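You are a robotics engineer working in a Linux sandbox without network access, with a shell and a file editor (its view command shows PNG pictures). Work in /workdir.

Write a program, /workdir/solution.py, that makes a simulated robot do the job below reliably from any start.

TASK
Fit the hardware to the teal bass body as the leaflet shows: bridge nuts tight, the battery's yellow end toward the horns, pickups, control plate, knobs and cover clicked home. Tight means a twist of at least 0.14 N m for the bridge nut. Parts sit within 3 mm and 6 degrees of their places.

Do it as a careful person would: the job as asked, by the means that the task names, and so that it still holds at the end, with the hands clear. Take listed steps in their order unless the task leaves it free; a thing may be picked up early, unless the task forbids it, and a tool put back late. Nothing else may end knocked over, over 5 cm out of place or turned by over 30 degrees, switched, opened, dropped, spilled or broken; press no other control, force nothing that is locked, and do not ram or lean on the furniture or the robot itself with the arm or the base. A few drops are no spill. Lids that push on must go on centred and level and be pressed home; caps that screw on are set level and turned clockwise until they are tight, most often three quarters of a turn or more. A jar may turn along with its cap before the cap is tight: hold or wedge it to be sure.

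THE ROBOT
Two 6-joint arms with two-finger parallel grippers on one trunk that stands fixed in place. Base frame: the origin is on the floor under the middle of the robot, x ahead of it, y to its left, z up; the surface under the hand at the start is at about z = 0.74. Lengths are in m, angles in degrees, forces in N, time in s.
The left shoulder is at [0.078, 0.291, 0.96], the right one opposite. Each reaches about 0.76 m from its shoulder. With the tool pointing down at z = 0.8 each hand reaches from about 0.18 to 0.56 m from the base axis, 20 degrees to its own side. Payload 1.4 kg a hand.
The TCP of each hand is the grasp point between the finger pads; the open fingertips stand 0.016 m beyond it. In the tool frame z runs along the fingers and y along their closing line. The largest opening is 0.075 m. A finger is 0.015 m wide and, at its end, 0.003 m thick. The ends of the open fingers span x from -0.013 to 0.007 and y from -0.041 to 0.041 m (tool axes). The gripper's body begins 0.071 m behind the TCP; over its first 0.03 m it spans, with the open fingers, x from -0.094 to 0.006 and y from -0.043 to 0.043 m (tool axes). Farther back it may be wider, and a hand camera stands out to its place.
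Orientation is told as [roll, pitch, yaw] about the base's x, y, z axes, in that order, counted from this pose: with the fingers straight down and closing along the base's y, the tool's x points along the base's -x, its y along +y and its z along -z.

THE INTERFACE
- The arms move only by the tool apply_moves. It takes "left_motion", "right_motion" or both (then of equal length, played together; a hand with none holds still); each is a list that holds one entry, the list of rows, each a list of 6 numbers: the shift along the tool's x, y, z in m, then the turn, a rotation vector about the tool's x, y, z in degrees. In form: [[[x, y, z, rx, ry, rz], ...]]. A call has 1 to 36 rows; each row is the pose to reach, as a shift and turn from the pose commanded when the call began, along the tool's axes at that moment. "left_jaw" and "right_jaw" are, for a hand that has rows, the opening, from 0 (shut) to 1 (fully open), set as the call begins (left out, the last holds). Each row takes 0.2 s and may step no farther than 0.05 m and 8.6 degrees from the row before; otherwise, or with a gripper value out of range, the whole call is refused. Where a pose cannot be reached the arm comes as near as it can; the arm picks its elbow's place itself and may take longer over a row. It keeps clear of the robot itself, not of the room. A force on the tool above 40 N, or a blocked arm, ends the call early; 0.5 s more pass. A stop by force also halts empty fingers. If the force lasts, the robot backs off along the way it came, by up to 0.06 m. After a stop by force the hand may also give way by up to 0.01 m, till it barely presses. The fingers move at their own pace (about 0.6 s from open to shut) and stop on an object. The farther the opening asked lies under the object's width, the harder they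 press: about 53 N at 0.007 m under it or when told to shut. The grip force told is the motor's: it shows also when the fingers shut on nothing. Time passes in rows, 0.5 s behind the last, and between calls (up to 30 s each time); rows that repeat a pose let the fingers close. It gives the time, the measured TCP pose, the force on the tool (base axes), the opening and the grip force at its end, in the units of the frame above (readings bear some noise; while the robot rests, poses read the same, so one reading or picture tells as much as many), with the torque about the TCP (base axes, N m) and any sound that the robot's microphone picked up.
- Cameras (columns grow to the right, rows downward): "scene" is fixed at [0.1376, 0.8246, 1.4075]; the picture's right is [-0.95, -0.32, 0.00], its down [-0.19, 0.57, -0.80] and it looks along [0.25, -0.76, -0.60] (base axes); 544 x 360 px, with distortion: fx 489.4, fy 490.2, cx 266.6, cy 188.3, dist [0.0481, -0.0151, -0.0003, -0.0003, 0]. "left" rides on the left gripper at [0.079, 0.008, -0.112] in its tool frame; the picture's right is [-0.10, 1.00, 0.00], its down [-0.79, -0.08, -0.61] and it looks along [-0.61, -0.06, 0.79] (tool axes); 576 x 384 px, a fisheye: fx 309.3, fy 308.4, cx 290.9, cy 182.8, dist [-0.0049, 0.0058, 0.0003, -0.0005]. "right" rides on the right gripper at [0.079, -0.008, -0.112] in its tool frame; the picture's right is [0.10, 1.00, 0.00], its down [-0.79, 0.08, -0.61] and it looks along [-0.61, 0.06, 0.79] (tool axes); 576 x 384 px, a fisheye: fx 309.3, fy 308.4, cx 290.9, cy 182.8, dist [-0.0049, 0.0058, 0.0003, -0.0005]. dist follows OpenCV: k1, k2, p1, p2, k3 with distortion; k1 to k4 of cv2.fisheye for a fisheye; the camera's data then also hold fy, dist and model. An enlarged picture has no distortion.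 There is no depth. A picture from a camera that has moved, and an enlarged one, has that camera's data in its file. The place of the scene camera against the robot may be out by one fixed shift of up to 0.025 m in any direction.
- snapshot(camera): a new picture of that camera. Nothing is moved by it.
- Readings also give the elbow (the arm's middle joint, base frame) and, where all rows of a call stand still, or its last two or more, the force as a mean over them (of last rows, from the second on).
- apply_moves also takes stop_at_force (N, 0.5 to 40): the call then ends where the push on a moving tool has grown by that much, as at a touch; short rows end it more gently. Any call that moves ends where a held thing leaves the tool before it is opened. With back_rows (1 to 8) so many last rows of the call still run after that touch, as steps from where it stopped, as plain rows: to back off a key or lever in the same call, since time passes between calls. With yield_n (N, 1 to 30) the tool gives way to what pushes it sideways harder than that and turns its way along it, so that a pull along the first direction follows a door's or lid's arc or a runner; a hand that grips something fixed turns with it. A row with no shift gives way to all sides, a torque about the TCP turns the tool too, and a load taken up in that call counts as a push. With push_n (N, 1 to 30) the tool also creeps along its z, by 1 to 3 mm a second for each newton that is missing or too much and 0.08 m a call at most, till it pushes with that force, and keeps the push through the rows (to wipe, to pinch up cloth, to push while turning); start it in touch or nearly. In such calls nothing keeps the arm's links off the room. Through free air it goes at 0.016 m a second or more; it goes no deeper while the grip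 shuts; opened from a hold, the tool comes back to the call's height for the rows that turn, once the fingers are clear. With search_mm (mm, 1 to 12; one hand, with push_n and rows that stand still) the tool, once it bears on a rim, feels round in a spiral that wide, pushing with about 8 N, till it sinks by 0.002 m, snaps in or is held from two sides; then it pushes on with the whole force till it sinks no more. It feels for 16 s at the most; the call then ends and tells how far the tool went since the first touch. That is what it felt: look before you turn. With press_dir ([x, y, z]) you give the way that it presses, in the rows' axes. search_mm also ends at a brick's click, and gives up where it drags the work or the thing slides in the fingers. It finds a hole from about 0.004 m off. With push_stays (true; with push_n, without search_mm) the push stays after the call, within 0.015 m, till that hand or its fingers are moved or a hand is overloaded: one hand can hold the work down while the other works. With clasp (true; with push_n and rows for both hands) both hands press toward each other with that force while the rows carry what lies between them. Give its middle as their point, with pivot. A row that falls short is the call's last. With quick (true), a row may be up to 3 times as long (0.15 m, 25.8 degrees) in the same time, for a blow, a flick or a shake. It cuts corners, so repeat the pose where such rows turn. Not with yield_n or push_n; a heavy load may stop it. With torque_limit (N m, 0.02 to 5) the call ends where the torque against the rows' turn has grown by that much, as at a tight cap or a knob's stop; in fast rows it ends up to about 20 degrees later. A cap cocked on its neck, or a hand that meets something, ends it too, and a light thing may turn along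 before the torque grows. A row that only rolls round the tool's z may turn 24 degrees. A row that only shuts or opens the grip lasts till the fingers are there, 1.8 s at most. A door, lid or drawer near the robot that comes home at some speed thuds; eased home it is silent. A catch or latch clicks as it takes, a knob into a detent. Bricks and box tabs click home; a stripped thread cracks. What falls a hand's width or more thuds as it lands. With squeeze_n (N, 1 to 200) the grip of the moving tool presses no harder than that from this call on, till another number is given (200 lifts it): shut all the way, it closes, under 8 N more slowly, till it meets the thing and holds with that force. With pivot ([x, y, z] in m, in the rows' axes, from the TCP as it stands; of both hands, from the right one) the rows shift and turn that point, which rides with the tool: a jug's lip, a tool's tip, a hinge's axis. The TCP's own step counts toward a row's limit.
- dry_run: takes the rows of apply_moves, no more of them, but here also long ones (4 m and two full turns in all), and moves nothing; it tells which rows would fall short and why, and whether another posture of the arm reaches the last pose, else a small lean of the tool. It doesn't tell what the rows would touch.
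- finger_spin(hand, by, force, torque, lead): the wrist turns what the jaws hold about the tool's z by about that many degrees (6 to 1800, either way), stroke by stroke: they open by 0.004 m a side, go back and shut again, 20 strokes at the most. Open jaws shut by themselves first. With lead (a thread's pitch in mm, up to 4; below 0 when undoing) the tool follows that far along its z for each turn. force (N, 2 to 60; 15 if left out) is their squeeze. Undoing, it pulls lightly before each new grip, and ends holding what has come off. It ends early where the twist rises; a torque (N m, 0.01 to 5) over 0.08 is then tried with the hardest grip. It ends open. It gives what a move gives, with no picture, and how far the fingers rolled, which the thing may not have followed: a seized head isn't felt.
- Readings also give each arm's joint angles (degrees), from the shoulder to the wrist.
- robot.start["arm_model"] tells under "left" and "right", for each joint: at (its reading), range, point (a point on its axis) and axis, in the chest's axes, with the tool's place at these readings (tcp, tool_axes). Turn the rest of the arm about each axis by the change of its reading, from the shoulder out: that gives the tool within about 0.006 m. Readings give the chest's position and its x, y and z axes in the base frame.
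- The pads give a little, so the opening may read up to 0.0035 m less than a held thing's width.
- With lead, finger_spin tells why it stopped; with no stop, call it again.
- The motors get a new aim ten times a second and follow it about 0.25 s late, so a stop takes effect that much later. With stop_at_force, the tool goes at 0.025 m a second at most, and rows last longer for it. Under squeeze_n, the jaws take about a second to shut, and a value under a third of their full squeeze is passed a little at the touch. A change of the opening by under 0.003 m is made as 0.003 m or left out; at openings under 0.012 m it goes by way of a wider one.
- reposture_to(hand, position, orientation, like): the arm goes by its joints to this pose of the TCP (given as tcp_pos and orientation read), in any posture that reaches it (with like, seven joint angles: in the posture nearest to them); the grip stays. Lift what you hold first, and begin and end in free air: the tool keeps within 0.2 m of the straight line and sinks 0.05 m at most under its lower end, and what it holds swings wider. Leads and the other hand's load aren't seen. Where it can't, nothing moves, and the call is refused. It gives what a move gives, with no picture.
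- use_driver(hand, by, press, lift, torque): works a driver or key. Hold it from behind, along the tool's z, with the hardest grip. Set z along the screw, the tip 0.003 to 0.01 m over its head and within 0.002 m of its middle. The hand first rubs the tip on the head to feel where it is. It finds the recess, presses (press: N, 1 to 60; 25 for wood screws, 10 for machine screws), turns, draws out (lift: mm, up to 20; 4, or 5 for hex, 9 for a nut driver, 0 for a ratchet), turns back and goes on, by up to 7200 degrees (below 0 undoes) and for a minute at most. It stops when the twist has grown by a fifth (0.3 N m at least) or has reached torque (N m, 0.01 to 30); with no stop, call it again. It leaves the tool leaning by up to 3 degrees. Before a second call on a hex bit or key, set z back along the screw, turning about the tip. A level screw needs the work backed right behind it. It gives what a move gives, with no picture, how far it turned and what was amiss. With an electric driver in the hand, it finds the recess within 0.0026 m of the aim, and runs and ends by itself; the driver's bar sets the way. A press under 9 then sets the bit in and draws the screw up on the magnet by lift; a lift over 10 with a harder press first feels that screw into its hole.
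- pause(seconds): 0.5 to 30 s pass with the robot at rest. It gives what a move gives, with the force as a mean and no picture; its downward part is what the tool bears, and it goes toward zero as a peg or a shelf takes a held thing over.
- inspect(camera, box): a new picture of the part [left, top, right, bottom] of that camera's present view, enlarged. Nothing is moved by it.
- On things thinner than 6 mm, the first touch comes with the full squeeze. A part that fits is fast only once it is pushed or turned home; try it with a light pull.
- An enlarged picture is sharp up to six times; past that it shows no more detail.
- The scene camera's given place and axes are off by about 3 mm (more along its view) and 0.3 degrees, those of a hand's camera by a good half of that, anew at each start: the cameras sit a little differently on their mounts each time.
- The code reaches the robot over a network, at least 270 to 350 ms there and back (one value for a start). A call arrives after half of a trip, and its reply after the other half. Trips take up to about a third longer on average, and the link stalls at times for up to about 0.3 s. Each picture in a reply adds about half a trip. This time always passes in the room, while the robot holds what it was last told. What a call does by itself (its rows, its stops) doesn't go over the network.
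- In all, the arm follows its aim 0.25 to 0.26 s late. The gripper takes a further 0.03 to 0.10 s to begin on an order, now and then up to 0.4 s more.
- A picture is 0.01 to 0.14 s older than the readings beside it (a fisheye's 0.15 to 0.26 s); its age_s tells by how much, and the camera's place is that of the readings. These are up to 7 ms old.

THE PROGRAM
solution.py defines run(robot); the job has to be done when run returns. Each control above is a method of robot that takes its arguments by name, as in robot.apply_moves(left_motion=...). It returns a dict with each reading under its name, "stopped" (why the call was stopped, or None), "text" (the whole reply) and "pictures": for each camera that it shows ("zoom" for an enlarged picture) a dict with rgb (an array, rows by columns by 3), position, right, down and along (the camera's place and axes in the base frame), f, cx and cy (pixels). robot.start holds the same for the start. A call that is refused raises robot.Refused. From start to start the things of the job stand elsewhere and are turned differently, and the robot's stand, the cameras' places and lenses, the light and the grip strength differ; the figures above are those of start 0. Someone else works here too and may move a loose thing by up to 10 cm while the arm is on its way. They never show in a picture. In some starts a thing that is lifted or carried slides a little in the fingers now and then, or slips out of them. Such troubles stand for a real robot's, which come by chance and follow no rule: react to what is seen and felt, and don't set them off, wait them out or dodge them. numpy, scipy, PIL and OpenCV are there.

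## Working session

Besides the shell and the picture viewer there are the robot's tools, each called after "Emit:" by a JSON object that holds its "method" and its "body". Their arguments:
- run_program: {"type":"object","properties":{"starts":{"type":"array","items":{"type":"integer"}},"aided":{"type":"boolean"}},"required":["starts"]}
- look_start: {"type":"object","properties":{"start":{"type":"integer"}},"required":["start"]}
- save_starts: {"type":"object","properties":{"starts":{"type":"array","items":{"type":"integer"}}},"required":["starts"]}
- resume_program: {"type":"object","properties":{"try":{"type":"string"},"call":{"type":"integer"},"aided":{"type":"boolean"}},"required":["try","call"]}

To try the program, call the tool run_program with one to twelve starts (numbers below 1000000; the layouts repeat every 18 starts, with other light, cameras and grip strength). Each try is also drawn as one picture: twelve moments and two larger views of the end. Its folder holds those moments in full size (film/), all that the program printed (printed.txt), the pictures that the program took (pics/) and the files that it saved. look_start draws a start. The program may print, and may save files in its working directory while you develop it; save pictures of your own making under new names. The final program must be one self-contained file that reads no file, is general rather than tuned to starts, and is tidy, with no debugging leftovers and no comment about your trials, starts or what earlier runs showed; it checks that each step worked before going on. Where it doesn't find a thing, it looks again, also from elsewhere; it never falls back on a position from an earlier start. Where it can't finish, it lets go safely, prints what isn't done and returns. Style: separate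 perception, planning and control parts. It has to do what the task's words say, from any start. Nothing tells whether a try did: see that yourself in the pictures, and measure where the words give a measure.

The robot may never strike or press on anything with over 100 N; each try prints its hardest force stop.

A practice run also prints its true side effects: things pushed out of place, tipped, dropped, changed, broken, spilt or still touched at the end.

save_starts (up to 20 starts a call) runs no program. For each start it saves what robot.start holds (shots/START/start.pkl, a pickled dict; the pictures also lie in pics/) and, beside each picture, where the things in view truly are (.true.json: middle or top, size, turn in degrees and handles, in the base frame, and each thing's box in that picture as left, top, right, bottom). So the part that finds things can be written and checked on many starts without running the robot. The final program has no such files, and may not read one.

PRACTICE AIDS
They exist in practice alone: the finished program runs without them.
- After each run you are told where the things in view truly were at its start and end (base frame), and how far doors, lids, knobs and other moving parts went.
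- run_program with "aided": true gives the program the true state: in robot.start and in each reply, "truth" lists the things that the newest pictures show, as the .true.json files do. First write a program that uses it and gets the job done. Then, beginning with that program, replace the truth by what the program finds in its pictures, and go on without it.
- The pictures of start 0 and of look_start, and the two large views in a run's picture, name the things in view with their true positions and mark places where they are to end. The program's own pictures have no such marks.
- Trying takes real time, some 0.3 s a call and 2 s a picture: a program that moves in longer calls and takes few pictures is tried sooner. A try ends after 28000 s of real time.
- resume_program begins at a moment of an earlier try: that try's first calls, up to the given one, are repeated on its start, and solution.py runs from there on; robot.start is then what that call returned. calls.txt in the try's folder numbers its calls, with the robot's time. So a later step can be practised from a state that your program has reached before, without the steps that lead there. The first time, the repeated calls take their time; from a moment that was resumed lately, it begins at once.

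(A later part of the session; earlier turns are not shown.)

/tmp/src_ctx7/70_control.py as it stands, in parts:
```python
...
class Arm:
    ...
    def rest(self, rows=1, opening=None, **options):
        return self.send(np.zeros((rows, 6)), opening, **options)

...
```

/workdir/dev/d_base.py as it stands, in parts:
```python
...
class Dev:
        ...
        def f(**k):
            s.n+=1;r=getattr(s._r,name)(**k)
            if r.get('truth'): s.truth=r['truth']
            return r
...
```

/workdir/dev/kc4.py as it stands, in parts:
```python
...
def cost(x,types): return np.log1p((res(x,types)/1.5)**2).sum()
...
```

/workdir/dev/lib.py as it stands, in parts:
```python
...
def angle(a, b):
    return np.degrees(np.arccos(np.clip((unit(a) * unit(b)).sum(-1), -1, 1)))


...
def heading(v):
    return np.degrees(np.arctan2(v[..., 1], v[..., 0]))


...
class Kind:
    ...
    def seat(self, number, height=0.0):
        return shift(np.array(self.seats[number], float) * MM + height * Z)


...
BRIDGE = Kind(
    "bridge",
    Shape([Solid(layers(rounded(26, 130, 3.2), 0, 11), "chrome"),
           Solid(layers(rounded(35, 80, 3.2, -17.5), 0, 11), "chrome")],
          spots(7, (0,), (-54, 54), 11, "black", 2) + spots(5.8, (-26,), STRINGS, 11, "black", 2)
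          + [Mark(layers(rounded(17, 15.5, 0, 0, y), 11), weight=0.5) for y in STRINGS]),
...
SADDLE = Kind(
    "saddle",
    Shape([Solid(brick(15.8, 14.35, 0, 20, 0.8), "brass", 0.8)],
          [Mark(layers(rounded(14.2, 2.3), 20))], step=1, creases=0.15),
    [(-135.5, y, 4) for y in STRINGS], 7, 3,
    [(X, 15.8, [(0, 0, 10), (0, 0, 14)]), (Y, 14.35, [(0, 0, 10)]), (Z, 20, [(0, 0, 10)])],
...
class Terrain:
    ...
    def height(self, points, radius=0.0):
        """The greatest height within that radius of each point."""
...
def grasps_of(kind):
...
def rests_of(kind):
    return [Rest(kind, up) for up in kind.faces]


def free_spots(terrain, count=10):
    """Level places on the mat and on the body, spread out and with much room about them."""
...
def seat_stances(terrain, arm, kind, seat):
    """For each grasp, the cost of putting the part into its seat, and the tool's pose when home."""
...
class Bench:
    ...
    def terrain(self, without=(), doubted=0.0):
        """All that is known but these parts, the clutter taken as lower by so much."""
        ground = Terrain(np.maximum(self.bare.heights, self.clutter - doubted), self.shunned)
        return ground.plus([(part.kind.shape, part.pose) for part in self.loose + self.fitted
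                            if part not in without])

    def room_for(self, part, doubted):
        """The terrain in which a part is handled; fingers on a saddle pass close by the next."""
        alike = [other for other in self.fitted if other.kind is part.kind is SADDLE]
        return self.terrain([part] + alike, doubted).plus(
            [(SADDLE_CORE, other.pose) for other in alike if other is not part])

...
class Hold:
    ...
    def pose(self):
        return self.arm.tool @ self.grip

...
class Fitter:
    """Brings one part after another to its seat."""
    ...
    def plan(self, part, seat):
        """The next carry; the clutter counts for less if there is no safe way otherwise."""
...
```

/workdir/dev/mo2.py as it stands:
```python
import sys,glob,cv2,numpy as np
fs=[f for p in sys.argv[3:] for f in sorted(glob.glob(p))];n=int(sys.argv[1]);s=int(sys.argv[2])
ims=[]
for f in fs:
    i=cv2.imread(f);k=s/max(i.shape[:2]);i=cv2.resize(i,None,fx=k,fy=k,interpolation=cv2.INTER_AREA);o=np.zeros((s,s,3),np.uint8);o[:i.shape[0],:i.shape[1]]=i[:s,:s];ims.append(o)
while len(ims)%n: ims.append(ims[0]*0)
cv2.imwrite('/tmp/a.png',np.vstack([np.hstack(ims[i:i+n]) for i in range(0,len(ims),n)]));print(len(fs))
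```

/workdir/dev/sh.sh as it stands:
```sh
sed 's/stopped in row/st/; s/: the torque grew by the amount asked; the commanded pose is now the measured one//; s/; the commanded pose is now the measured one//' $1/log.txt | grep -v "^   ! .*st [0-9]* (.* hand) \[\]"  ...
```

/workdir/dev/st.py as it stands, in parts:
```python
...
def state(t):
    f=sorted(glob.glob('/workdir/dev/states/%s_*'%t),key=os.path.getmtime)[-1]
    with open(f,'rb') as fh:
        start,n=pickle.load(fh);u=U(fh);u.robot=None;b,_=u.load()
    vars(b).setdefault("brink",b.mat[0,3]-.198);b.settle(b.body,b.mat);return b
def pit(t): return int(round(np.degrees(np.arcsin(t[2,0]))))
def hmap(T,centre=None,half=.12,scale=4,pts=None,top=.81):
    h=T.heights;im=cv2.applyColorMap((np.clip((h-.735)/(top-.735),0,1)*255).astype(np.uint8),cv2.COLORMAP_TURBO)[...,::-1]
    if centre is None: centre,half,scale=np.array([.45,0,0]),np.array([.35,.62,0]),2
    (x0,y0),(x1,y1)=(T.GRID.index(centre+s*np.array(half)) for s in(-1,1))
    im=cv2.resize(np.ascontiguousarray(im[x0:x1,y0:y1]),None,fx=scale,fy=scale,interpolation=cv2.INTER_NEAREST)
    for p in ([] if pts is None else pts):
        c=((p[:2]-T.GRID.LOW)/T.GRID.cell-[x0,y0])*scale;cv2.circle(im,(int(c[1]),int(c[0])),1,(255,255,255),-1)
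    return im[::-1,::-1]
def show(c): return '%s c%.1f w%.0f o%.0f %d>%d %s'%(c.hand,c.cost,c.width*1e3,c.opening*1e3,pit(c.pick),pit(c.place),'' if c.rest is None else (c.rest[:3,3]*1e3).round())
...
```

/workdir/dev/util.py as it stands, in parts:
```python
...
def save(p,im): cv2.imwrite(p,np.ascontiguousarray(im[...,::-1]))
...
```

```bash
cd /workdir && sh dev/sh.sh runs/041_start50 | awk '/== saddle/{n++} n>=4' | grep -v "^Trying" | head -90; ls runs/041_start50 | grep o_ | tail -45 | tr '\n' ' '; echo; ls runs/041_start61 | grep o_ | tail -36 | tr '\n' ' '
```

```text
== saddle 3
  study [712|1091] saddle (178 150 748) T90 s0.60 n 3 sup 0.61 col 1.00 sure 1.7
  plan [712|1093] left  c13.4 r1.4 w14 o25 0>0 rest (316 183 760)
  TROUBLE [715|1097] the saddle does not lie as it did
== saddle 3
  study [736|1126] saddle (179 149 748) T90 s0.60 n 3 sup 0.64 col 0.99 sure 0.8
  plan [736|1127] left  c16.0 r4.0 w14 o25 0>0 rest (316 183 760)
  TROUBLE [739|1131] the saddle does not lie as it did
== saddle 3
  study [758|1155] saddle (178 149 748) T89 s0.60 n 3 sup 0.59 col 0.99 sure 1.0
  plan [758|1185] left  c18.9 r7.0 w14 o25 1>0 rest (316 183 760)
  TROUBLE [761|1194] the saddle does not lie as it did
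== saddle 3
  study [782|1222] saddle (178 149 748) T89 s0.60 n 3 sup 0.55 col 0.99 sure 2.0
  plan DRAG [782|1246] left r7.1 (0.0 80.0 0.0) 30 -150
   ! [784|1254]  ["left hand out of reach, approached as far as the arm can: row 12 (row 12: the arm would meet the robot's body; short by 0.004 m and 4.0 degrees)"]
  sight (0.8 1.1 1.7) 0.2 deg sup 0.74
   ! [786|1255]  ["left hand out of reach, approached as far as the arm can: row 1 (row 1: the arm would meet the robot's body; short by 0.008 m and 2.0 degrees)"]
   ! [787|1256]  ["left hand out of reach, approached as far as the arm can: row 1 (row 1: the arm would meet the robot's body; short by 0.014 m and 4.0 degrees)"]
   ! [788|1256]  ["left hand out of reach, approached as far as the arm can: row 1 (row 1: the arm would meet the robot's body; short by 0.011 m and 3.0 degrees)"]
   bear 3 (0.5 0.3 -0.4) 0.2 deg F (2 0 2)
  TROUBLE [806|1274] the saddle is not where it was
== saddle 3
  exam yellow (186 189 760) 23 ['saddle (184 181 748) T90 s0.75']
find 82 missing {} exams 31 [816|1287] ['saddle (184 181 748) T90 s0.75']
  TROUBLE [827|1302] the saddle is not where it was
== saddle 3
  exam pale (282 67 800) 21 []
  exam yellow (183 184 760) 21 ['saddle (183 181 748) T90 s0.69']
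find 80 missing {} exams 33 [841|1321] ['saddle (183 181 748) T90 s0.69']
  study [850|1336] saddle (182 181 748) T90 s0.69 n 3 sup 0.60 col 0.99 sure 1.1
  plan [850|1337] left  c13.0 r1.0 w14 o25 7>8 rest (319 243 760)
  TROUBLE [853|1341] the saddle does not lie as it did
== saddle 3
  study [872|1366] saddle (183 181 748) T90 s0.69 n 3 sup 0.57 col 1.00 sure 2.0
  plan [872|1367] left  c15.9 r4.0 w14 o25 7>8 rest (319 243 760)
  TROUBLE [875|1372] the saddle does not lie as it did
== saddle 3
  TROUBLE [896|1396] the saddle is not where it was
== saddle 3
  exam yellow (187 185 760) 25 ['saddle (183 181 748) T90 s0.71']
find 78 missing {} exams 34 [906|1408] ['saddle (183 181 748) T90 s0.71']
  study [917|1421] saddle (182 181 748) T89 s0.71 n 3 sup 0.58 col 1.00 sure 1.1
  plan [917|1428] left ROUGH c3.6 r3.6 w23 o38 7>7 rest (318 203 760)
  TROUBLE [920|1432] the saddle does not lie as it did
== saddle 3
  TROUBLE [940|1454] the saddle is not where it was
Stopped: the saddle is not where it was.
Not done: saddle, control plate, knob, knob, knob, battery, battery cover.
o_072_meas.png o_073_study.png o_074_sight.png o_075_held.png o_076_aim.png o_077_aim.png o_078_aim.png o_079_meas.png o_080_study.png o_081_sight.png o_082_held.png o_083_aim.png o_084_aim.png o_085_aim.png o_086_aim.png o_087_meas.png o_088_study.png o_089_sight.png o_090_held.png o_091_aim.png o_092_aim.png o_093_aim.png o_094_meas.png o_095_study.png o_096_trouble.png o_097_study.png o_098_trouble.png o_099_study.png o_100_trouble.png o_101_study.png o_102_sight.png o_103_trouble.png o_104_ex.png o_105_trouble.png o_106_ex.png o_107_ex.png o_108_study.png o_109_trouble.png o_110_study.png o_111_trouble.png o_112_trouble.png o_113_ex.png o_114_study.png o_115_trouble.png o_116_trouble.png 
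o_077_held.png o_078_aim.png o_079_aim.png o_080_aim.png o_081_meas.png o_082_meas.png o_083_study.png o_084_trouble.png o_085_trouble.png o_086_study.png o_087_trouble.png o_088_study.png o_089_sight.png o_090_study.png o_091_sight.png o_092_held.png o_093_held.png o_094_sight.png o_095_held.png o_096_aim.png o_097_aim.png o_098_aim.png o_099_meas.png o_100_trouble.png o_101_trouble.png o_102_study.png o_103_trouble.png o_104_trouble.png o_105_trouble.png o_106_trouble.png o_107_trouble.png o_108_study.png o_109_trouble.png o_110_trouble.png o_111_study.png o_112_trouble.png 
```

```bash
cd /workdir && R=runs/041_start50; Q=runs/041_start61; python3 dev/mo2.py 4 380 $R/o_095* $R/o_096* $R/o_098* $R/o_100* $R/o_102* $R/o_103* $R/o_105* $R/o_109* $R/o_112* $R/o_116* $Q/o_086* $Q/o_087*
```

```text
12
```

View /tmp/a.png

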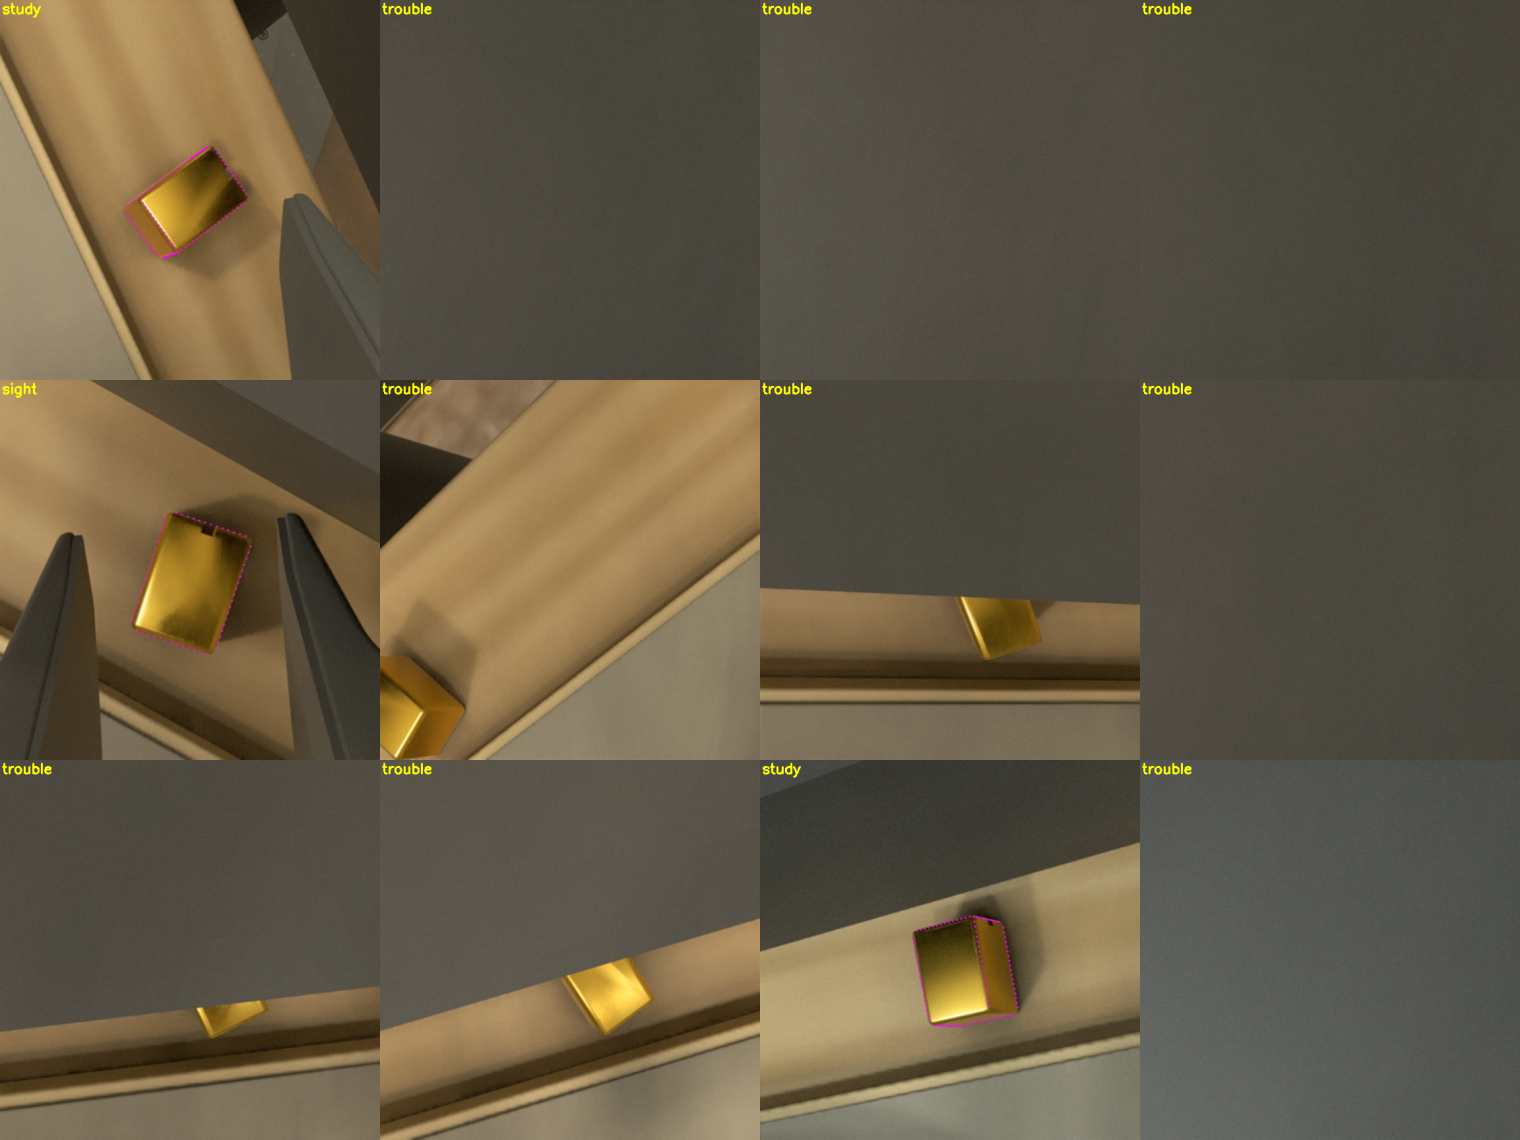

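```bash
cd /workdir && sh dev/sh.sh runs/041_start48 | awk '/== wide/{f=1} f' | grep -v "^Trying" | head -48; sh dev/sh.sh runs/041_start48 | awk '/== bridge/{f=1} f' | grep -v "^Trying" | head -40; head -2 runs/041_start48/log.txt
```

```text
== wide pickup 0
  study [142|386] wide pickup (381 -244 768) T0 s0.55 n 2 sup 0.51 col 0.87 sure 2.4
  plan [142|387] right  c2.6 r1.4 w36 o47 -22>-22 
  sight (2.0 -0.7 -0.0) 1.8 deg sup 0.54
  held (0.5 -0.7 0.2 -0.2 1.1 0.3) 0.42 w35.4
   aim off (-4.2 1.1 8.1 -0.4 0.7 0.4) held (0.0 -0.4 -0.1 -0.0 -0.1 -0.0) 0.51 seat (1.5 -0.8 0.5) 0.74 
   aim off (0.1 -1.5 4.8 -0.0 0.2 -0.3) held (-0.0 0.2 0.0 -0.1 0.1 0.2) 0.50 seat (1.2 0.1 0.5) 0.72 
   aim off (2.7 0.5 0.5 0.4 -1.9 -0.1) held (0.1 -0.3 -0.4 0.0 -1.5 0.2) 0.47 seat (-0.6 0.4 -0.6) 0.71 
   aim off (-3.6 -0.2 -2.1 -0.1 2.1 0.3) held (-0.1 0.2 -0.0 0.0 1.7 -0.2) 0.58 seat (0.3 -0.4 -0.6) 0.77 
   aim off (2.6 0.1 0.8 -0.4 -1.1 -0.1) held (-0.2 0.1 0.8 0.5 -0.9 -0.2) 0.42 seat (-0.1 0.3 -0.4) 0.72 
   aim off (-2.3 0.1 -1.2 -0.3 1.9 0.1) held (-0.2 0.1 0.4 -0.0 1.5 -0.1) 0.44 seat (0.6 -0.5 -0.8) 0.76 
   aim off (1.1 -0.3 1.2 -0.1 -1.1 -0.1) held (-0.2 0.1 0.3 0.3 -1.1 0.1) 0.44 seat (0.4 -0.1 -0.6) 0.73 
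   aim off (-0.4 0.8 -0.9 1.0 0.9 0.2) held (0.1 -0.1 0.1 -0.3 0.5 0.0) 0.49 seat (0.7 -0.7 -0.7) 0.75 
   aim off (0.5 -0.1 -0.5 -0.2 0.7 0.3) held (-0.4 0.0 0.3 0.0 0.5 -0.1) 0.47 seat (-0.1 0.0 -0.8) 0.74 
   aim off (-1.3 -1.5 -0.4 -0.3 0.5 0.3) held (-0.1 0.3 0.4 0.2 0.3 -0.1) 0.41 seat (0.9 -0.7 -0.3) 0.74 
   aim off (2.3 -0.5 0.5 -0.0 -0.8 -0.1) held (-0.1 -0.5 0.5 0.3 -1.1 -0.0) 0.47 seat (0.4 -0.3 -0.8) 0.71 
   aim off (-1.9 -0.4 -0.8 0.4 0.7 0.1) held (-0.2 0.4 0.0 -0.3 0.8 0.1) 0.49 seat (0.0 0.2 -0.8) 0.77 
   aim off (0.4 -0.5 -0.4 -0.2 1.1 0.4) held (-0.2 -0.2 0.7 0.1 0.8 -0.3) 0.40 seat (0.8 -0.8 -0.7) 0.74 
   aim off (3.2 3.1 0.8 0.8 -0.6 -0.2) held (-0.2 0.1 0.1 -0.5 -0.9 0.3) 0.47 seat (0.8 -0.5 -0.6) 0.74 
   aim off (-0.9 -1.2 -0.8 0.4 0.2 0.1) held (-0.1 -0.2 0.2 -0.1 0.5 -0.0) 0.49 seat (-0.4 0.4 -0.7) 0.74 
   aim off (0.2 -0.0 -0.5 -0.2 0.3 0.4) held (-0.1 0.0 0.4 0.0 0.1 -0.1) 0.48 seat (0.2 -0.5 -0.8) 0.75 
   aim off (1.3 2.5 0.6 0.2 -0.9 -0.5) held (-0.3 -0.2 -0.0 0.2 -1.1 0.2) 0.48 seat (-0.1 -0.0 -0.7) 0.72 
   aim off (-1.6 -1.0 -1.1 0.4 0.4 0.6) held (0.1 0.2 -0.1 -0.3 0.7 -0.1) 0.49 seat (0.7 -0.8 -0.3) 0.76 
   aim off (2.5 -0.0 0.7 0.2 -1.2 -0.1) held (-0.2 0.2 0.1 0.2 -1.6 -0.2) 0.42 seat (0.6 -0.4 -0.9) 0.71 
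   aim off (-2.3 0.4 -2.4 -0.3 3.1 -0.0) held (-0.2 0.3 0.9 0.1 2.9 -0.1) 0.51 seat (0.1 0.1 -0.5) 0.77 
   aim off (2.1 -1.9 1.3 0.2 -0.5 -0.0) held (-0.2 -0.1 1.0 -0.2 -0.5 0.1) 0.44 seat (0.0 -0.2 -0.5) 0.71 
   aim off (-0.1 0.8 -0.6 0.0 -0.1 0.2) held (-0.3 -0.2 -0.5 -0.1 -0.2 0.1) 0.48 seat (-0.1 0.0 -0.5) 0.74 
   aim off (0.2 0.7 0.4 0.3 -1.3 -0.2) held (-0.2 0.1 -0.1 0.1 -1.3 0.2) 0.46 seat (1.0 -0.8 -0.3) 0.79 
   aim off (1.2 -0.7 -2.0 0.5 1.9 0.1) held (-0.1 -0.1 0.3 -0.0 1.7 -0.2) 0.50 seat (-0.3 0.2 -0.7) 0.70 
   aim off (-0.3 0.5 0.5 -0.8 -0.9 -0.0) held (0.1 0.1 1.2 0.6 -1.3 -0.1) 0.41 seat (0.4 -0.4 -0.6) 0.80 
   aim off (-0.7 -1.1 -0.9 0.3 1.5 0.3) held (-0.4 0.3 -0.1 0.1 1.5 -0.1) 0.41 seat (0.6 -0.6 -0.4) 0.74 
  TROUBLE [322|578] the wide pickup does not enter its seat
  held (-0.3 -0.1 1.5 -0.1 0.0 0.0) 0.38 w35.4
== wide pickup 0
  study [342|599] wide pickup (384 -244 768) T0 s0.55 n 2 sup 0.47 col 0.84 sure 2.4
  plan [342|601] right  c6.8 r1.5 w36 o47 -15>-15 
  sight (0.3 1.2 -0.2) 1.0 deg sup 0.57
  held (-0.9 -0.9 -0.2 -0.2 -0.2 0.3) 0.40 w35.4
   aim off (0.1 0.4 8.7 -0.7 -0.4 -0.1) held (-0.2 -1.1 -0.4 0.1 -0.4 0.2) 0.53 seat (1.3 -0.7 0.6) 0.75 
   aim off (1.8 -0.3 5.6 0.2 -1.3 -0.2) held (0.2 0.9 0.5 -0.2 -1.1 0.1) 0.43 seat (0.3 0.2 0.7) 0.76 
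   aim off (-1.0 -0.3 -1.8 -0.2 0.7 -0.0) held (-0.1 0.2 0.1 0.1 0.3 -0.2) 0.51 seat (-0.4 0.0 -0.3) 0.84 
   aim off (-1.3 -0.2 -0.9 -0.2 2.0 0.3) held (-0.4 -0.1 0.4 0.2 1.8 -0.2) 0.50 seat (0.2 -0.6 -0.6) 0.85 
   aim off (-0.2 -1.5 1.2 -0.4 0.3 -0.1) held (-0.0 0.1 0.9 0.3 0.2 -0.2) 0.42 seat (-0.2 -0.0 -0.7) 0.85 
   aim off (2.1 2.5 1.0 0.1 -0.5 0.1) held (-0.1 -0.0 -1.0 0.2 -0.3 -0.2) 0.41 seat (-0.1 -0.0 -0.3) 0.78 
   aim off (-0.8 1.0 -0.2 0.5 -0.3 -0.1) held (0.1 0.1 0.1 -0.2 -0.3 0.3) 0.45 seat (-0.0 -0.2 -0.5) 0.84 
   aim off (-1.6 0.5 -1.3 0.3 2.4 0.5) held (-0.3 -0.1 -0.1 -0.3 2.2 -0.4) 0.42 seat (0.4 -0.5 -0.5) 0.85 
   aim off (1.0 1.2 3.4 0.4 -1.9 -0.2) held (0.3 -0.1 0.6 0.3 -1.9 0.2) 0.48 seat (0.4 -0.7 -1.1) 0.75 
   aim off (-1.8 -0.8 -1.5 -0.3 2.0 0.8) held (-0.3 0.1 -0.8 0.2 2.1 -0.6) 0.41 seat (0.3 -0.5 -0.6) 0.85 
== bridge 0
  study [1314|1610] bridge (632 351 758) T0 s0.79 n 3 sup 0.76 col 1.00 sure 9.0
  plan [1314|1611] left  c13.2 r2.5 w48 o59 -38>-38 rest (424 354 752)
  sight (0.2 -2.7 0.2) 0.3 deg sup 0.74
  held (-0.1 -0.6 -0.3 0.2 -0.1 -0.1) 0.77 w47.6
  held (1.1 0.4 -0.1 0.0 0.1 0.0) 0.75 w47.6
  plan [1331|1622] left  c11.5 r1.3 w48 o59 -7>-8 rest (424 354 752)
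  sight (-3.4 -0.2 -0.6) 0.2 deg sup 0.84
  held (0.2 -0.0 -1.5 0.0 -0.1 0.1) 0.77 w47.9
  held (-0.4 -1.0 0.5 -0.1 0.1 0.2) 0.76 w47.9
  plan [1345|1633] left  c11.5 r1.3 w48 o59 -7>-8 rest (424 354 752)
  sight (0.4 0.0 -0.6) 0.2 deg sup 0.81
  held (0.6 -0.0 -0.2 0.1 -0.1 -0.2) 0.77 w47.9
  held (0.1 0.0 -0.1 0.1 0.0 -0.0) 0.76 w47.9
  plan [1360|1646] left  c11.5 r1.3 w48 o59 -8>-8 rest (424 354 752)
  sight (-1.9 -0.4 -0.5) 0.1 deg sup 0.82
  held (-0.0 -0.1 -0.7 0.0 0.1 0.0) 0.76 w47.9
  held (0.6 0.2 -0.1 0.1 -0.0 -0.1) 0.75 w47.9
  plan [1374|1658] left  c11.5 r1.3 w48 o59 -8>-8 rest (424 354 752)
  sight (0.3 -0.2 -0.6) 0.2 deg sup 0.81
  held (0.7 0.2 -0.2 0.1 -0.1 -0.1) 0.76 w47.9
  held (-0.3 -0.1 -0.0 0.1 0.0 0.0) 0.75 w47.9
  plan [1389|1671] left  c11.5 r1.3 w48 o59 -8>-8 rest (424 354 752)
  sight (0.3 0.3 -0.5) 0.2 deg sup 0.82
  held (0.1 -0.1 -0.9 0.1 -0.2 -0.0) 0.77 w47.9
  held (-0.4 0.0 -0.0 -0.0 0.0 0.0) 0.75 w47.9
  TROUBLE [1405|1685] the bridge does not come to lie as it is needed
== bridge 0
  plan [1411|1689] left  c13.8 r3.0 w48 o59 -38>-38 rest (359 -227 752)
  sight (0.2 1.6 0.5) 0.3 deg sup 0.79
  held (0.2 0.1 0.0 0.1 0.1 0.1) 0.73 w47.6
  held (-0.3 -1.0 -0.6 -0.1 -0.1 -0.0) 0.81 w47.6
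  plan [1429|1706] right  c10.5 r1.2 w48 o59 8>7 rest (338 -236 752)
  TROUBLE [1433|1711] the bridge does not lie as it did
== bridge 0
  study [1447|1723] bridge (352 -231 758) T0 s0.79 n 2 sup 0.78 col 1.00 sure 9.0
  plan [1447|1723] right  c11.5 r1.3 w48 o59 8>8 rest (360 -233 752)
  sight (-0.3 0.1 0.4) 0.3 deg sup 0.83
  held (0.5 -0.8 0.1 0.0 -0.1 -0.0) 0.80 w47.9
  held (-0.0 -0.3 -0.1 -0.0 -0.1 0.1) 0.79 w47.9
misses (3.5 2.3 1.9 0.9 3.3 1.7 1.9 1.7 2.1 0.8 1.3 1.0 1.0 1.2)
CHECKPOINT set_up call 45 t 115.3
```

```bash
cd /workdir && R=runs/041_start48; ls $R | grep o_ | sed -n 22,36p | tr '\n' ' '; python3 dev/mo2.py 3 500 $(ls $R/o_*study* | head -1) $(ls $R/o_*sight* | head -1) $(ls $R/o_*held* | head -1) $(ls $R/o_*aim* | sed -n '2p;4p;9p')
```

```text
o_022_ex.png o_023_ex.png o_024_ex.png o_025_ex.png o_026_ex.png o_027_ex.png o_028_ex.png o_029_study.png o_030_sight.png o_031_held.png o_032_aim.png o_033_aim.png o_034_aim.png o_035_aim.png o_036_aim.png 6
```

View /tmp/a.png

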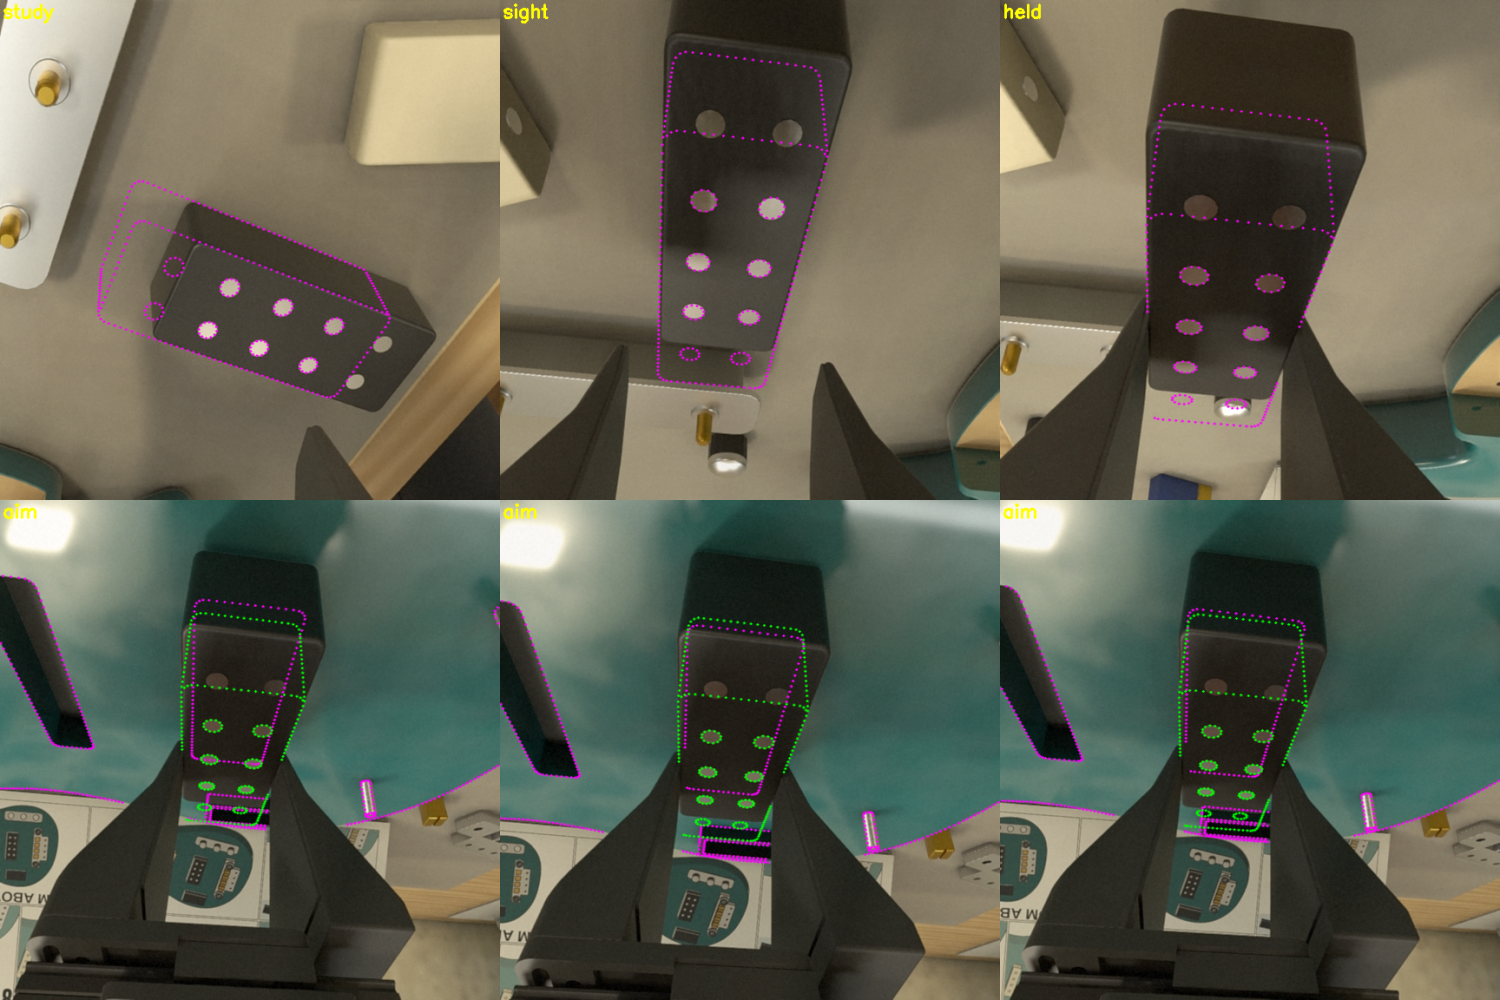

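```bash
cd /workdir && grep CHECKPOINT runs/041_start48/log.txt | head -12; sh dev/sh.sh runs/041_start48 | awk '/TROUBLE \[1830/{f=1} f' | head -22; cd dev; cat > pl7.py <<'E'
from st import *
b=state(sys.argv[1]);f=Fitter(b);p=[p for p in b.loose if p.kind is BRIDGE][0];seat=b.body@BRIDGE.seat(0);G=grasps_of(BRIDGE)
T=b.room_for(p,0)
for h,a in b.arms.items():
    c,t=seat_stances(T,a.kinematics,BRIDGE,seat);print(h,[(k,round(c[k],1),pit(t[k]),int(heading(t[k][:3,0])),round(G.cost[k],1)) for k in np.argsort(c)[:8]])
r=rests_of(BRIDGE)[0];print(np.isfinite(r.take_cost).sum(),len(G.cost))
print(free_spots(T)*1e3)
c=f.plan(p,seat);print(show(c));p.pose=c.rest;c=f.plan(p,seat);print(show(c),heading(p.pose[:3,0]),heading(c.rest[:3,0]))
E
```

```text
CHECKPOINT set_up call 45 t 115.3
CHECKPOINT inventory call 134 t 384.2
CHECKPOINT wide pickup call 1231 t 2221.7
CHECKPOINT slim pickup call 1304 t 2366.7
CHECKPOINT bridge call 1894 t 3357.1
CHECKPOINT bridge nut call 2037 t 3705.6
CHECKPOINT bridge nut call 2176 t 4058.9
CHECKPOINT saddle call 2217 t 4129.6
CHECKPOINT saddle call 2256 t 4194.1
CHECKPOINT saddle call 2305 t 4278.6
CHECKPOINT saddle call 2346 t 4345.6
CHECKPOINT control plate call 2385 t 4414.4
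  TROUBLE [1830|2065] the bridge does not come to lie as it is needed
Trying again: the bridge does not come to lie as it is needed.
== bridge 0
  plan [1837|2069] right  c14.1 r3.5 w48 o59 -30>-30 rest (338 -236 752)
  sight (0.9 -1.5 0.3) 1.3 deg sup 0.76
  held (0.6 -0.5 -0.4 0.0 0.2 -0.2) 0.72 w47.6
  held (1.4 -0.3 -0.4 -0.1 0.0 0.0) 0.69 w47.6
  plan [1854|2086] left  c6.3 r2.7 w48 o59 -30>-30 
  sight (1.2 -3.7 2.7) 2.2 deg sup 0.78
  held (0.6 -0.4 -0.2 -0.2 -0.0 -0.1) 0.76 w47.6
   aim off (-5.2 -2.3 7.3 -1.4 1.5 0.2) held (-0.1 0.3 0.3 0.1 -0.0 0.0) 0.80 seat (0.7 0.8 0.1) 0.78 
   aim off (-0.4 0.8 6.6 0.2 -0.0 0.3) held (-0.6 -0.2 -0.1 0.0 0.0 -0.0) 0.79 seat (1.7 0.1 -0.4) 0.81 
   aim off (2.2 -1.3 0.8 -0.2 -0.2 -0.2) held (-0.0 0.4 0.0 0.1 0.6 0.0) 0.80 seat (-0.0 0.6 -1.2) 0.78 
   aim off (-0.5 0.7 -8.4 -0.3 0.8 -0.2) held (0.9 0.0 -1.0 -0.1 -0.1 -0.1) 0.72 seat (-0.7 -0.8 -0.5) 0.79 
   bear 4 (-4.4 1.5 -1.0) 7.9 deg F (7 -2 4)
  measure [1893|2123] 0.4 [([0.445, 0.171, 0.797], 0)]
CHECKPOINT bridge call 1894 t 3357.1
== bridge nut 0
  study [1901|2131] bridge nut (481 306 759) T0 s0.78 n 2 sup 0.66 col 1.00 sure 9.0
  plan [1901|2134] left  c1.7 r1.5 w24 o35 -7>-7 
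  sight (-0.2 -1.1 0.7) 1.2 deg sup 0.69
  held (-0.2 -0.1 0.4 -0.1 2.4 0.0) 0.71 w22.1
```

```bash
cd /workdir/dev; export OMP_NUM_THREADS=1; python3 pl7.py 2366.7 | sed 's/np.int64//g; s/np.float64//g'; cat > lk1.py <<'E'
from st import *
b=state('1721.6')
for p in b.loose:
    if p.kind is SADDLE: print((p.centre*1e3).round(),p.studied,angle(p.pose[:3,2],Z),b.terrain(doubted=.015).height(p.centre),b.terrain(doubted=1).height(p.centre))
T=b.terrain(doubted=.015);save('/tmp/a.png',hmap(T))
E
python3 lk1.py
```

```text
left [((438), (0.2), -8, -179, (1.0)), ((628), (0.2), -8, -179, (1.1)), ((390), (0.2), -8, -179, (1.5)), ((580), (0.2), -8, -179, (2.0)), ((439), (0.2), 0, -179, (1.1)), ((629), (0.2), 0, -179, (1.2)), ((391), (0.2), 0, -179, (1.5)), ((581), (0.2), 0, -179, (1.9))]
right [((575), (12.2), -45, -179, (1.2)), ((385), (13.1), -45, -179, (1.1)), ((623), (13.1), -45, -179, (0.9)), ((433), (14.7), -45, -179, (0.8)), ((574), (17.5), -53, -179, (1.0)), ((384), (18.5), -53, -179, (0.9)), ((622), (18.5), -53, -179, (0.8)), ((432), (20.1), -53, -179, (0.7))]
72 758
[[ 397. -191.  752.]
 [ 349. -233.  752.]
 [ 379. -287.  752.]
 [ 331.  253.  752.]
 [ 337.  355.  752.]
 [ 421.  343.  752.]
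 [ 445.  169.  792.]
 [ 379.  -71.  792.]
 [ 367.   19.  792.]
 [ 385.  121.  792.]]
left c13.2 w48 o59 -38>-38 [424. 354. 752.]
left c11.5 w48 o59 -8>-8 [424. 354. 752.] 75.0 75.0
[164. 157. 747.] False 89.78690951094467 0.75428087 0.75428087
[454. 482. 750.] False 91.19785900722938 0.7593317 0.7593317
```

```bash
cd /workdir && grep -n "exam.*saddle" runs/041_start61/log.txt | cut -c1-150; grep -h "exam.*'.* 4[4-9][0-9] 7\|exam.*'.* 5[0-9][0-9] 7" runs/0[34]*/log.txt | cut -c1-150 | head -20; n=$(grep "exam" runs/041_start61/log.txt | grep -n "saddle (45" | head -1 | cut -d: -f1); echo $n; m=$(grep "exam" runs/041_start61/log.txt | grep -n "saddle (44" | head -1 | cut -d: -f1); python3 dev/mo2.py 2 500 $(ls runs/041_start61/o_*ex* | sed -n "${n}p;${m}p")
```

```text
19:  exam pale (439 242 760) 33 ['bridge (387 278 758) T0 s0.82', 'saddle (441 244 762) T1 s0.53']
20:  exam yellow (536 269 760) 21 ['saddle (534 271 762) T1 s0.56']
26:  exam yellow (235 392 760) 29 ['saddle (221 384 748) T89 s0.63']
27:  exam yellow (176 158 760) 26 ['saddle (163 157 749) T85 s0.69']
33:  exam yellow (491 467 760) 36 ['saddle (454 482 750) T91 s0.57']
45:find 1005 missing {} exams 42 [167|513] ['battery cover (502 -421 757) T19 s0.85', 'battery (494 -307 765) T1 s0.71', 'knob (561 -377 762) T0 s0.72
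  exam pale (616 439 760) 24 ['bridge nut (620 443 751) T153 s0.51']
find 983 missing {'knob': 1} exams 25 [126|437] ['wide pickup (364 -250 768) T0 s0.77', 'slim pickup (334 -353 763) T88 s0.70', 'control plate (466 -3
  exam pale (570 458 760) 29 ['bridge nut (568 460 759) T0 s0.76']
  exam yellow (468 447 760) 26 ['saddle (467 447 762) T0 s0.60']
  exam yellow (510 455 760) 31 ['saddle (508 454 762) T0 s0.65']
find 1052 missing {} exams 18 [115|333] ['battery cover (609 -274 758) T0 s0.87', 'battery (501 -169 765) T0 s0.69', 'knob (560 -177 762) T0 s0.62', '
  exam yellow (448 476 760) 38 ['saddle (437 479 752) T155 s0.55']
find 1254 missing {} exams 81 [1013|1642] ['saddle (437 479 752) T155 s0.55']
  exam yellow (491 467 760) 36 ['saddle (454 482 750) T91 s0.57']
find 1005 missing {} exams 42 [167|513] ['battery cover (502 -421 757) T19 s0.85', 'battery (494 -307 765) T1 s0.71', 'knob (561 -377 762) T0 s0.72', 
31
2
```

View /tmp/a.png

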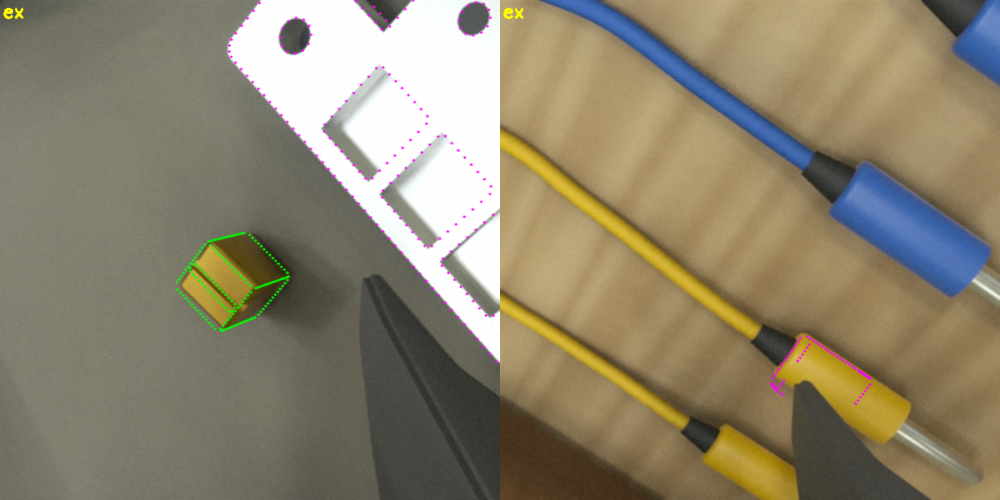

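```bash
cd /workdir && sh dev/sh.sh runs/041_start62 | grep -v "^Trying" | grep -B7 -A3 "TROUBLE\|force" | cut -c1-180 | head -90
```

```text
  study [199|365] slim pickup (273 -503 762) T89 s0.81 n 3 sup 0.78 col 1.00 sure 2.0
  plan [199|367] right  c15.0 r1.7 w32 o43 23>-64 rest (345 -7 837)
  sight (0.1 0.0 2.5) 0.3 deg sup 0.88
  held (-0.5 0.1 0.1 0.1 0.3 -0.2) 0.67 w31.1
  held (1.1 -1.3 1.5 -0.0 -2.1 0.0) 0.72 w31.1
  plan [215|387] right  c6.7 r1.5 w20 o31 -53>37 rest (313 -347 752)
  sight (-5.3 -0.6 0.1) 0.3 deg sup 0.85
   ! [223|395] st 7 (right hand): the force on the tool passed its limit  []
  TROUBLE [225|396] the slim pickup is not in the fingers as it should be
== slim pickup 0
  TROUBLE [246|417] the slim pickup is not where it was
== slim pickup 0
  exam pale (250 -10 760) 78 []
  exam pale (273 -18 800) 53 ['slim pickup (285 -20 802) T89 s0.83']
--
   bear 4 (0.2 -0.2 -2.9) 0.2 deg F (1 -0 5)
  measure [662|1052] -0.1 [([0.367, 0.011, 0.806], 0)]
CHECKPOINT saddle call 663 t 1484.0
== saddle 1
  study [670|1061] saddle (594 208 762) T0 s0.64 n 2 sup 0.63 col 1.00 sure 2.0
  plan [670|1061] left  c2.6 r2.2 w16 o27 -15>-15 
  sight (2.1 0.1 -0.4) 1.3 deg sup 0.71
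  TROUBLE [679|1069] a pose is out of reach
== saddle 1
  study [699|1092] saddle (593 207 762) T1 s0.64 n 2 sup 0.60 col 1.00 sure 2.1
  plan [699|1093] left  c5.5 r4.3 w16 o27 -22>-22 
--
   aim off (-0.5 -1.6 7.6 -0.1 0.7 0.3) held (0.0 -0.9 -0.1 -0.0 0.6 -0.1) 0.81 seat (0.5 0.6 0.9) 0.75 0.82
   aim off (0.6 0.7 -5.5 -0.1 -0.5 0.3) held (-0.2 0.0 -0.5 0.1 -0.6 -0.2) 0.84 seat (-0.5 0.2 0.9) 0.64 0.81
  measure [723|1121] -0.1 [([0.386, 0.01, 0.806], 0)]
CHECKPOINT saddle call 724 t 1599.3
== saddle 2
  study [735|1140] saddle (221 -58 747) T90 s0.63 n 3 sup 0.60 col 1.00 sure 1.9
  plan [735|1150] right ROUGH c3.0 r3.0 w18 o37 -4>-4 rest (376 -331 759)
  TROUBLE [738|1156] the saddle does not lie as it did
== saddle 2
  study [753|1175] saddle (220 -56 747) T90 s0.63 n 3 sup 0.67 col 1.00 sure 3.1
  plan [753|1191] left ROUGH c3.6 r3.6 w21 o30 -4>-4 rest (341 169 759)
--
   aim off (-0.8 -0.2 4.0 0.2 0.4 -0.3) held (-0.1 0.2 0.2 0.0 0.4 -0.0) 0.66 seat (0.1 -0.3 0.7) 0.70 0.90
   aim off (-0.2 -0.1 -2.9 -0.3 -0.1 -0.1) held (-0.1 -0.0 -0.2 -0.0 0.4 0.1) 0.68 seat (0.1 1.0 -0.0) 0.67 0.89
   aim off (-0.5 0.3 -7.7 0.2 0.8 0.0) held (0.0 -0.0 0.2 -0.0 0.1 0.0) 0.65 seat (0.3 0.5 -0.1) 0.71 0.89
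   bear 4 (-0.3 -0.1 -0.7) 0.0 deg F (1 -0 6)
  measure [837|1292] 0.3 [([0.405, 0.01, 0.806], 0)]
CHECKPOINT saddle call 838 t 1835.1
== saddle 3
  TROUBLE [851|1313] the saddle is not where it was
== saddle 3
  exam yellow (529 414 760) 7 []
find 56 missing {'saddle': 1} exams 26 [862|1327] []
```

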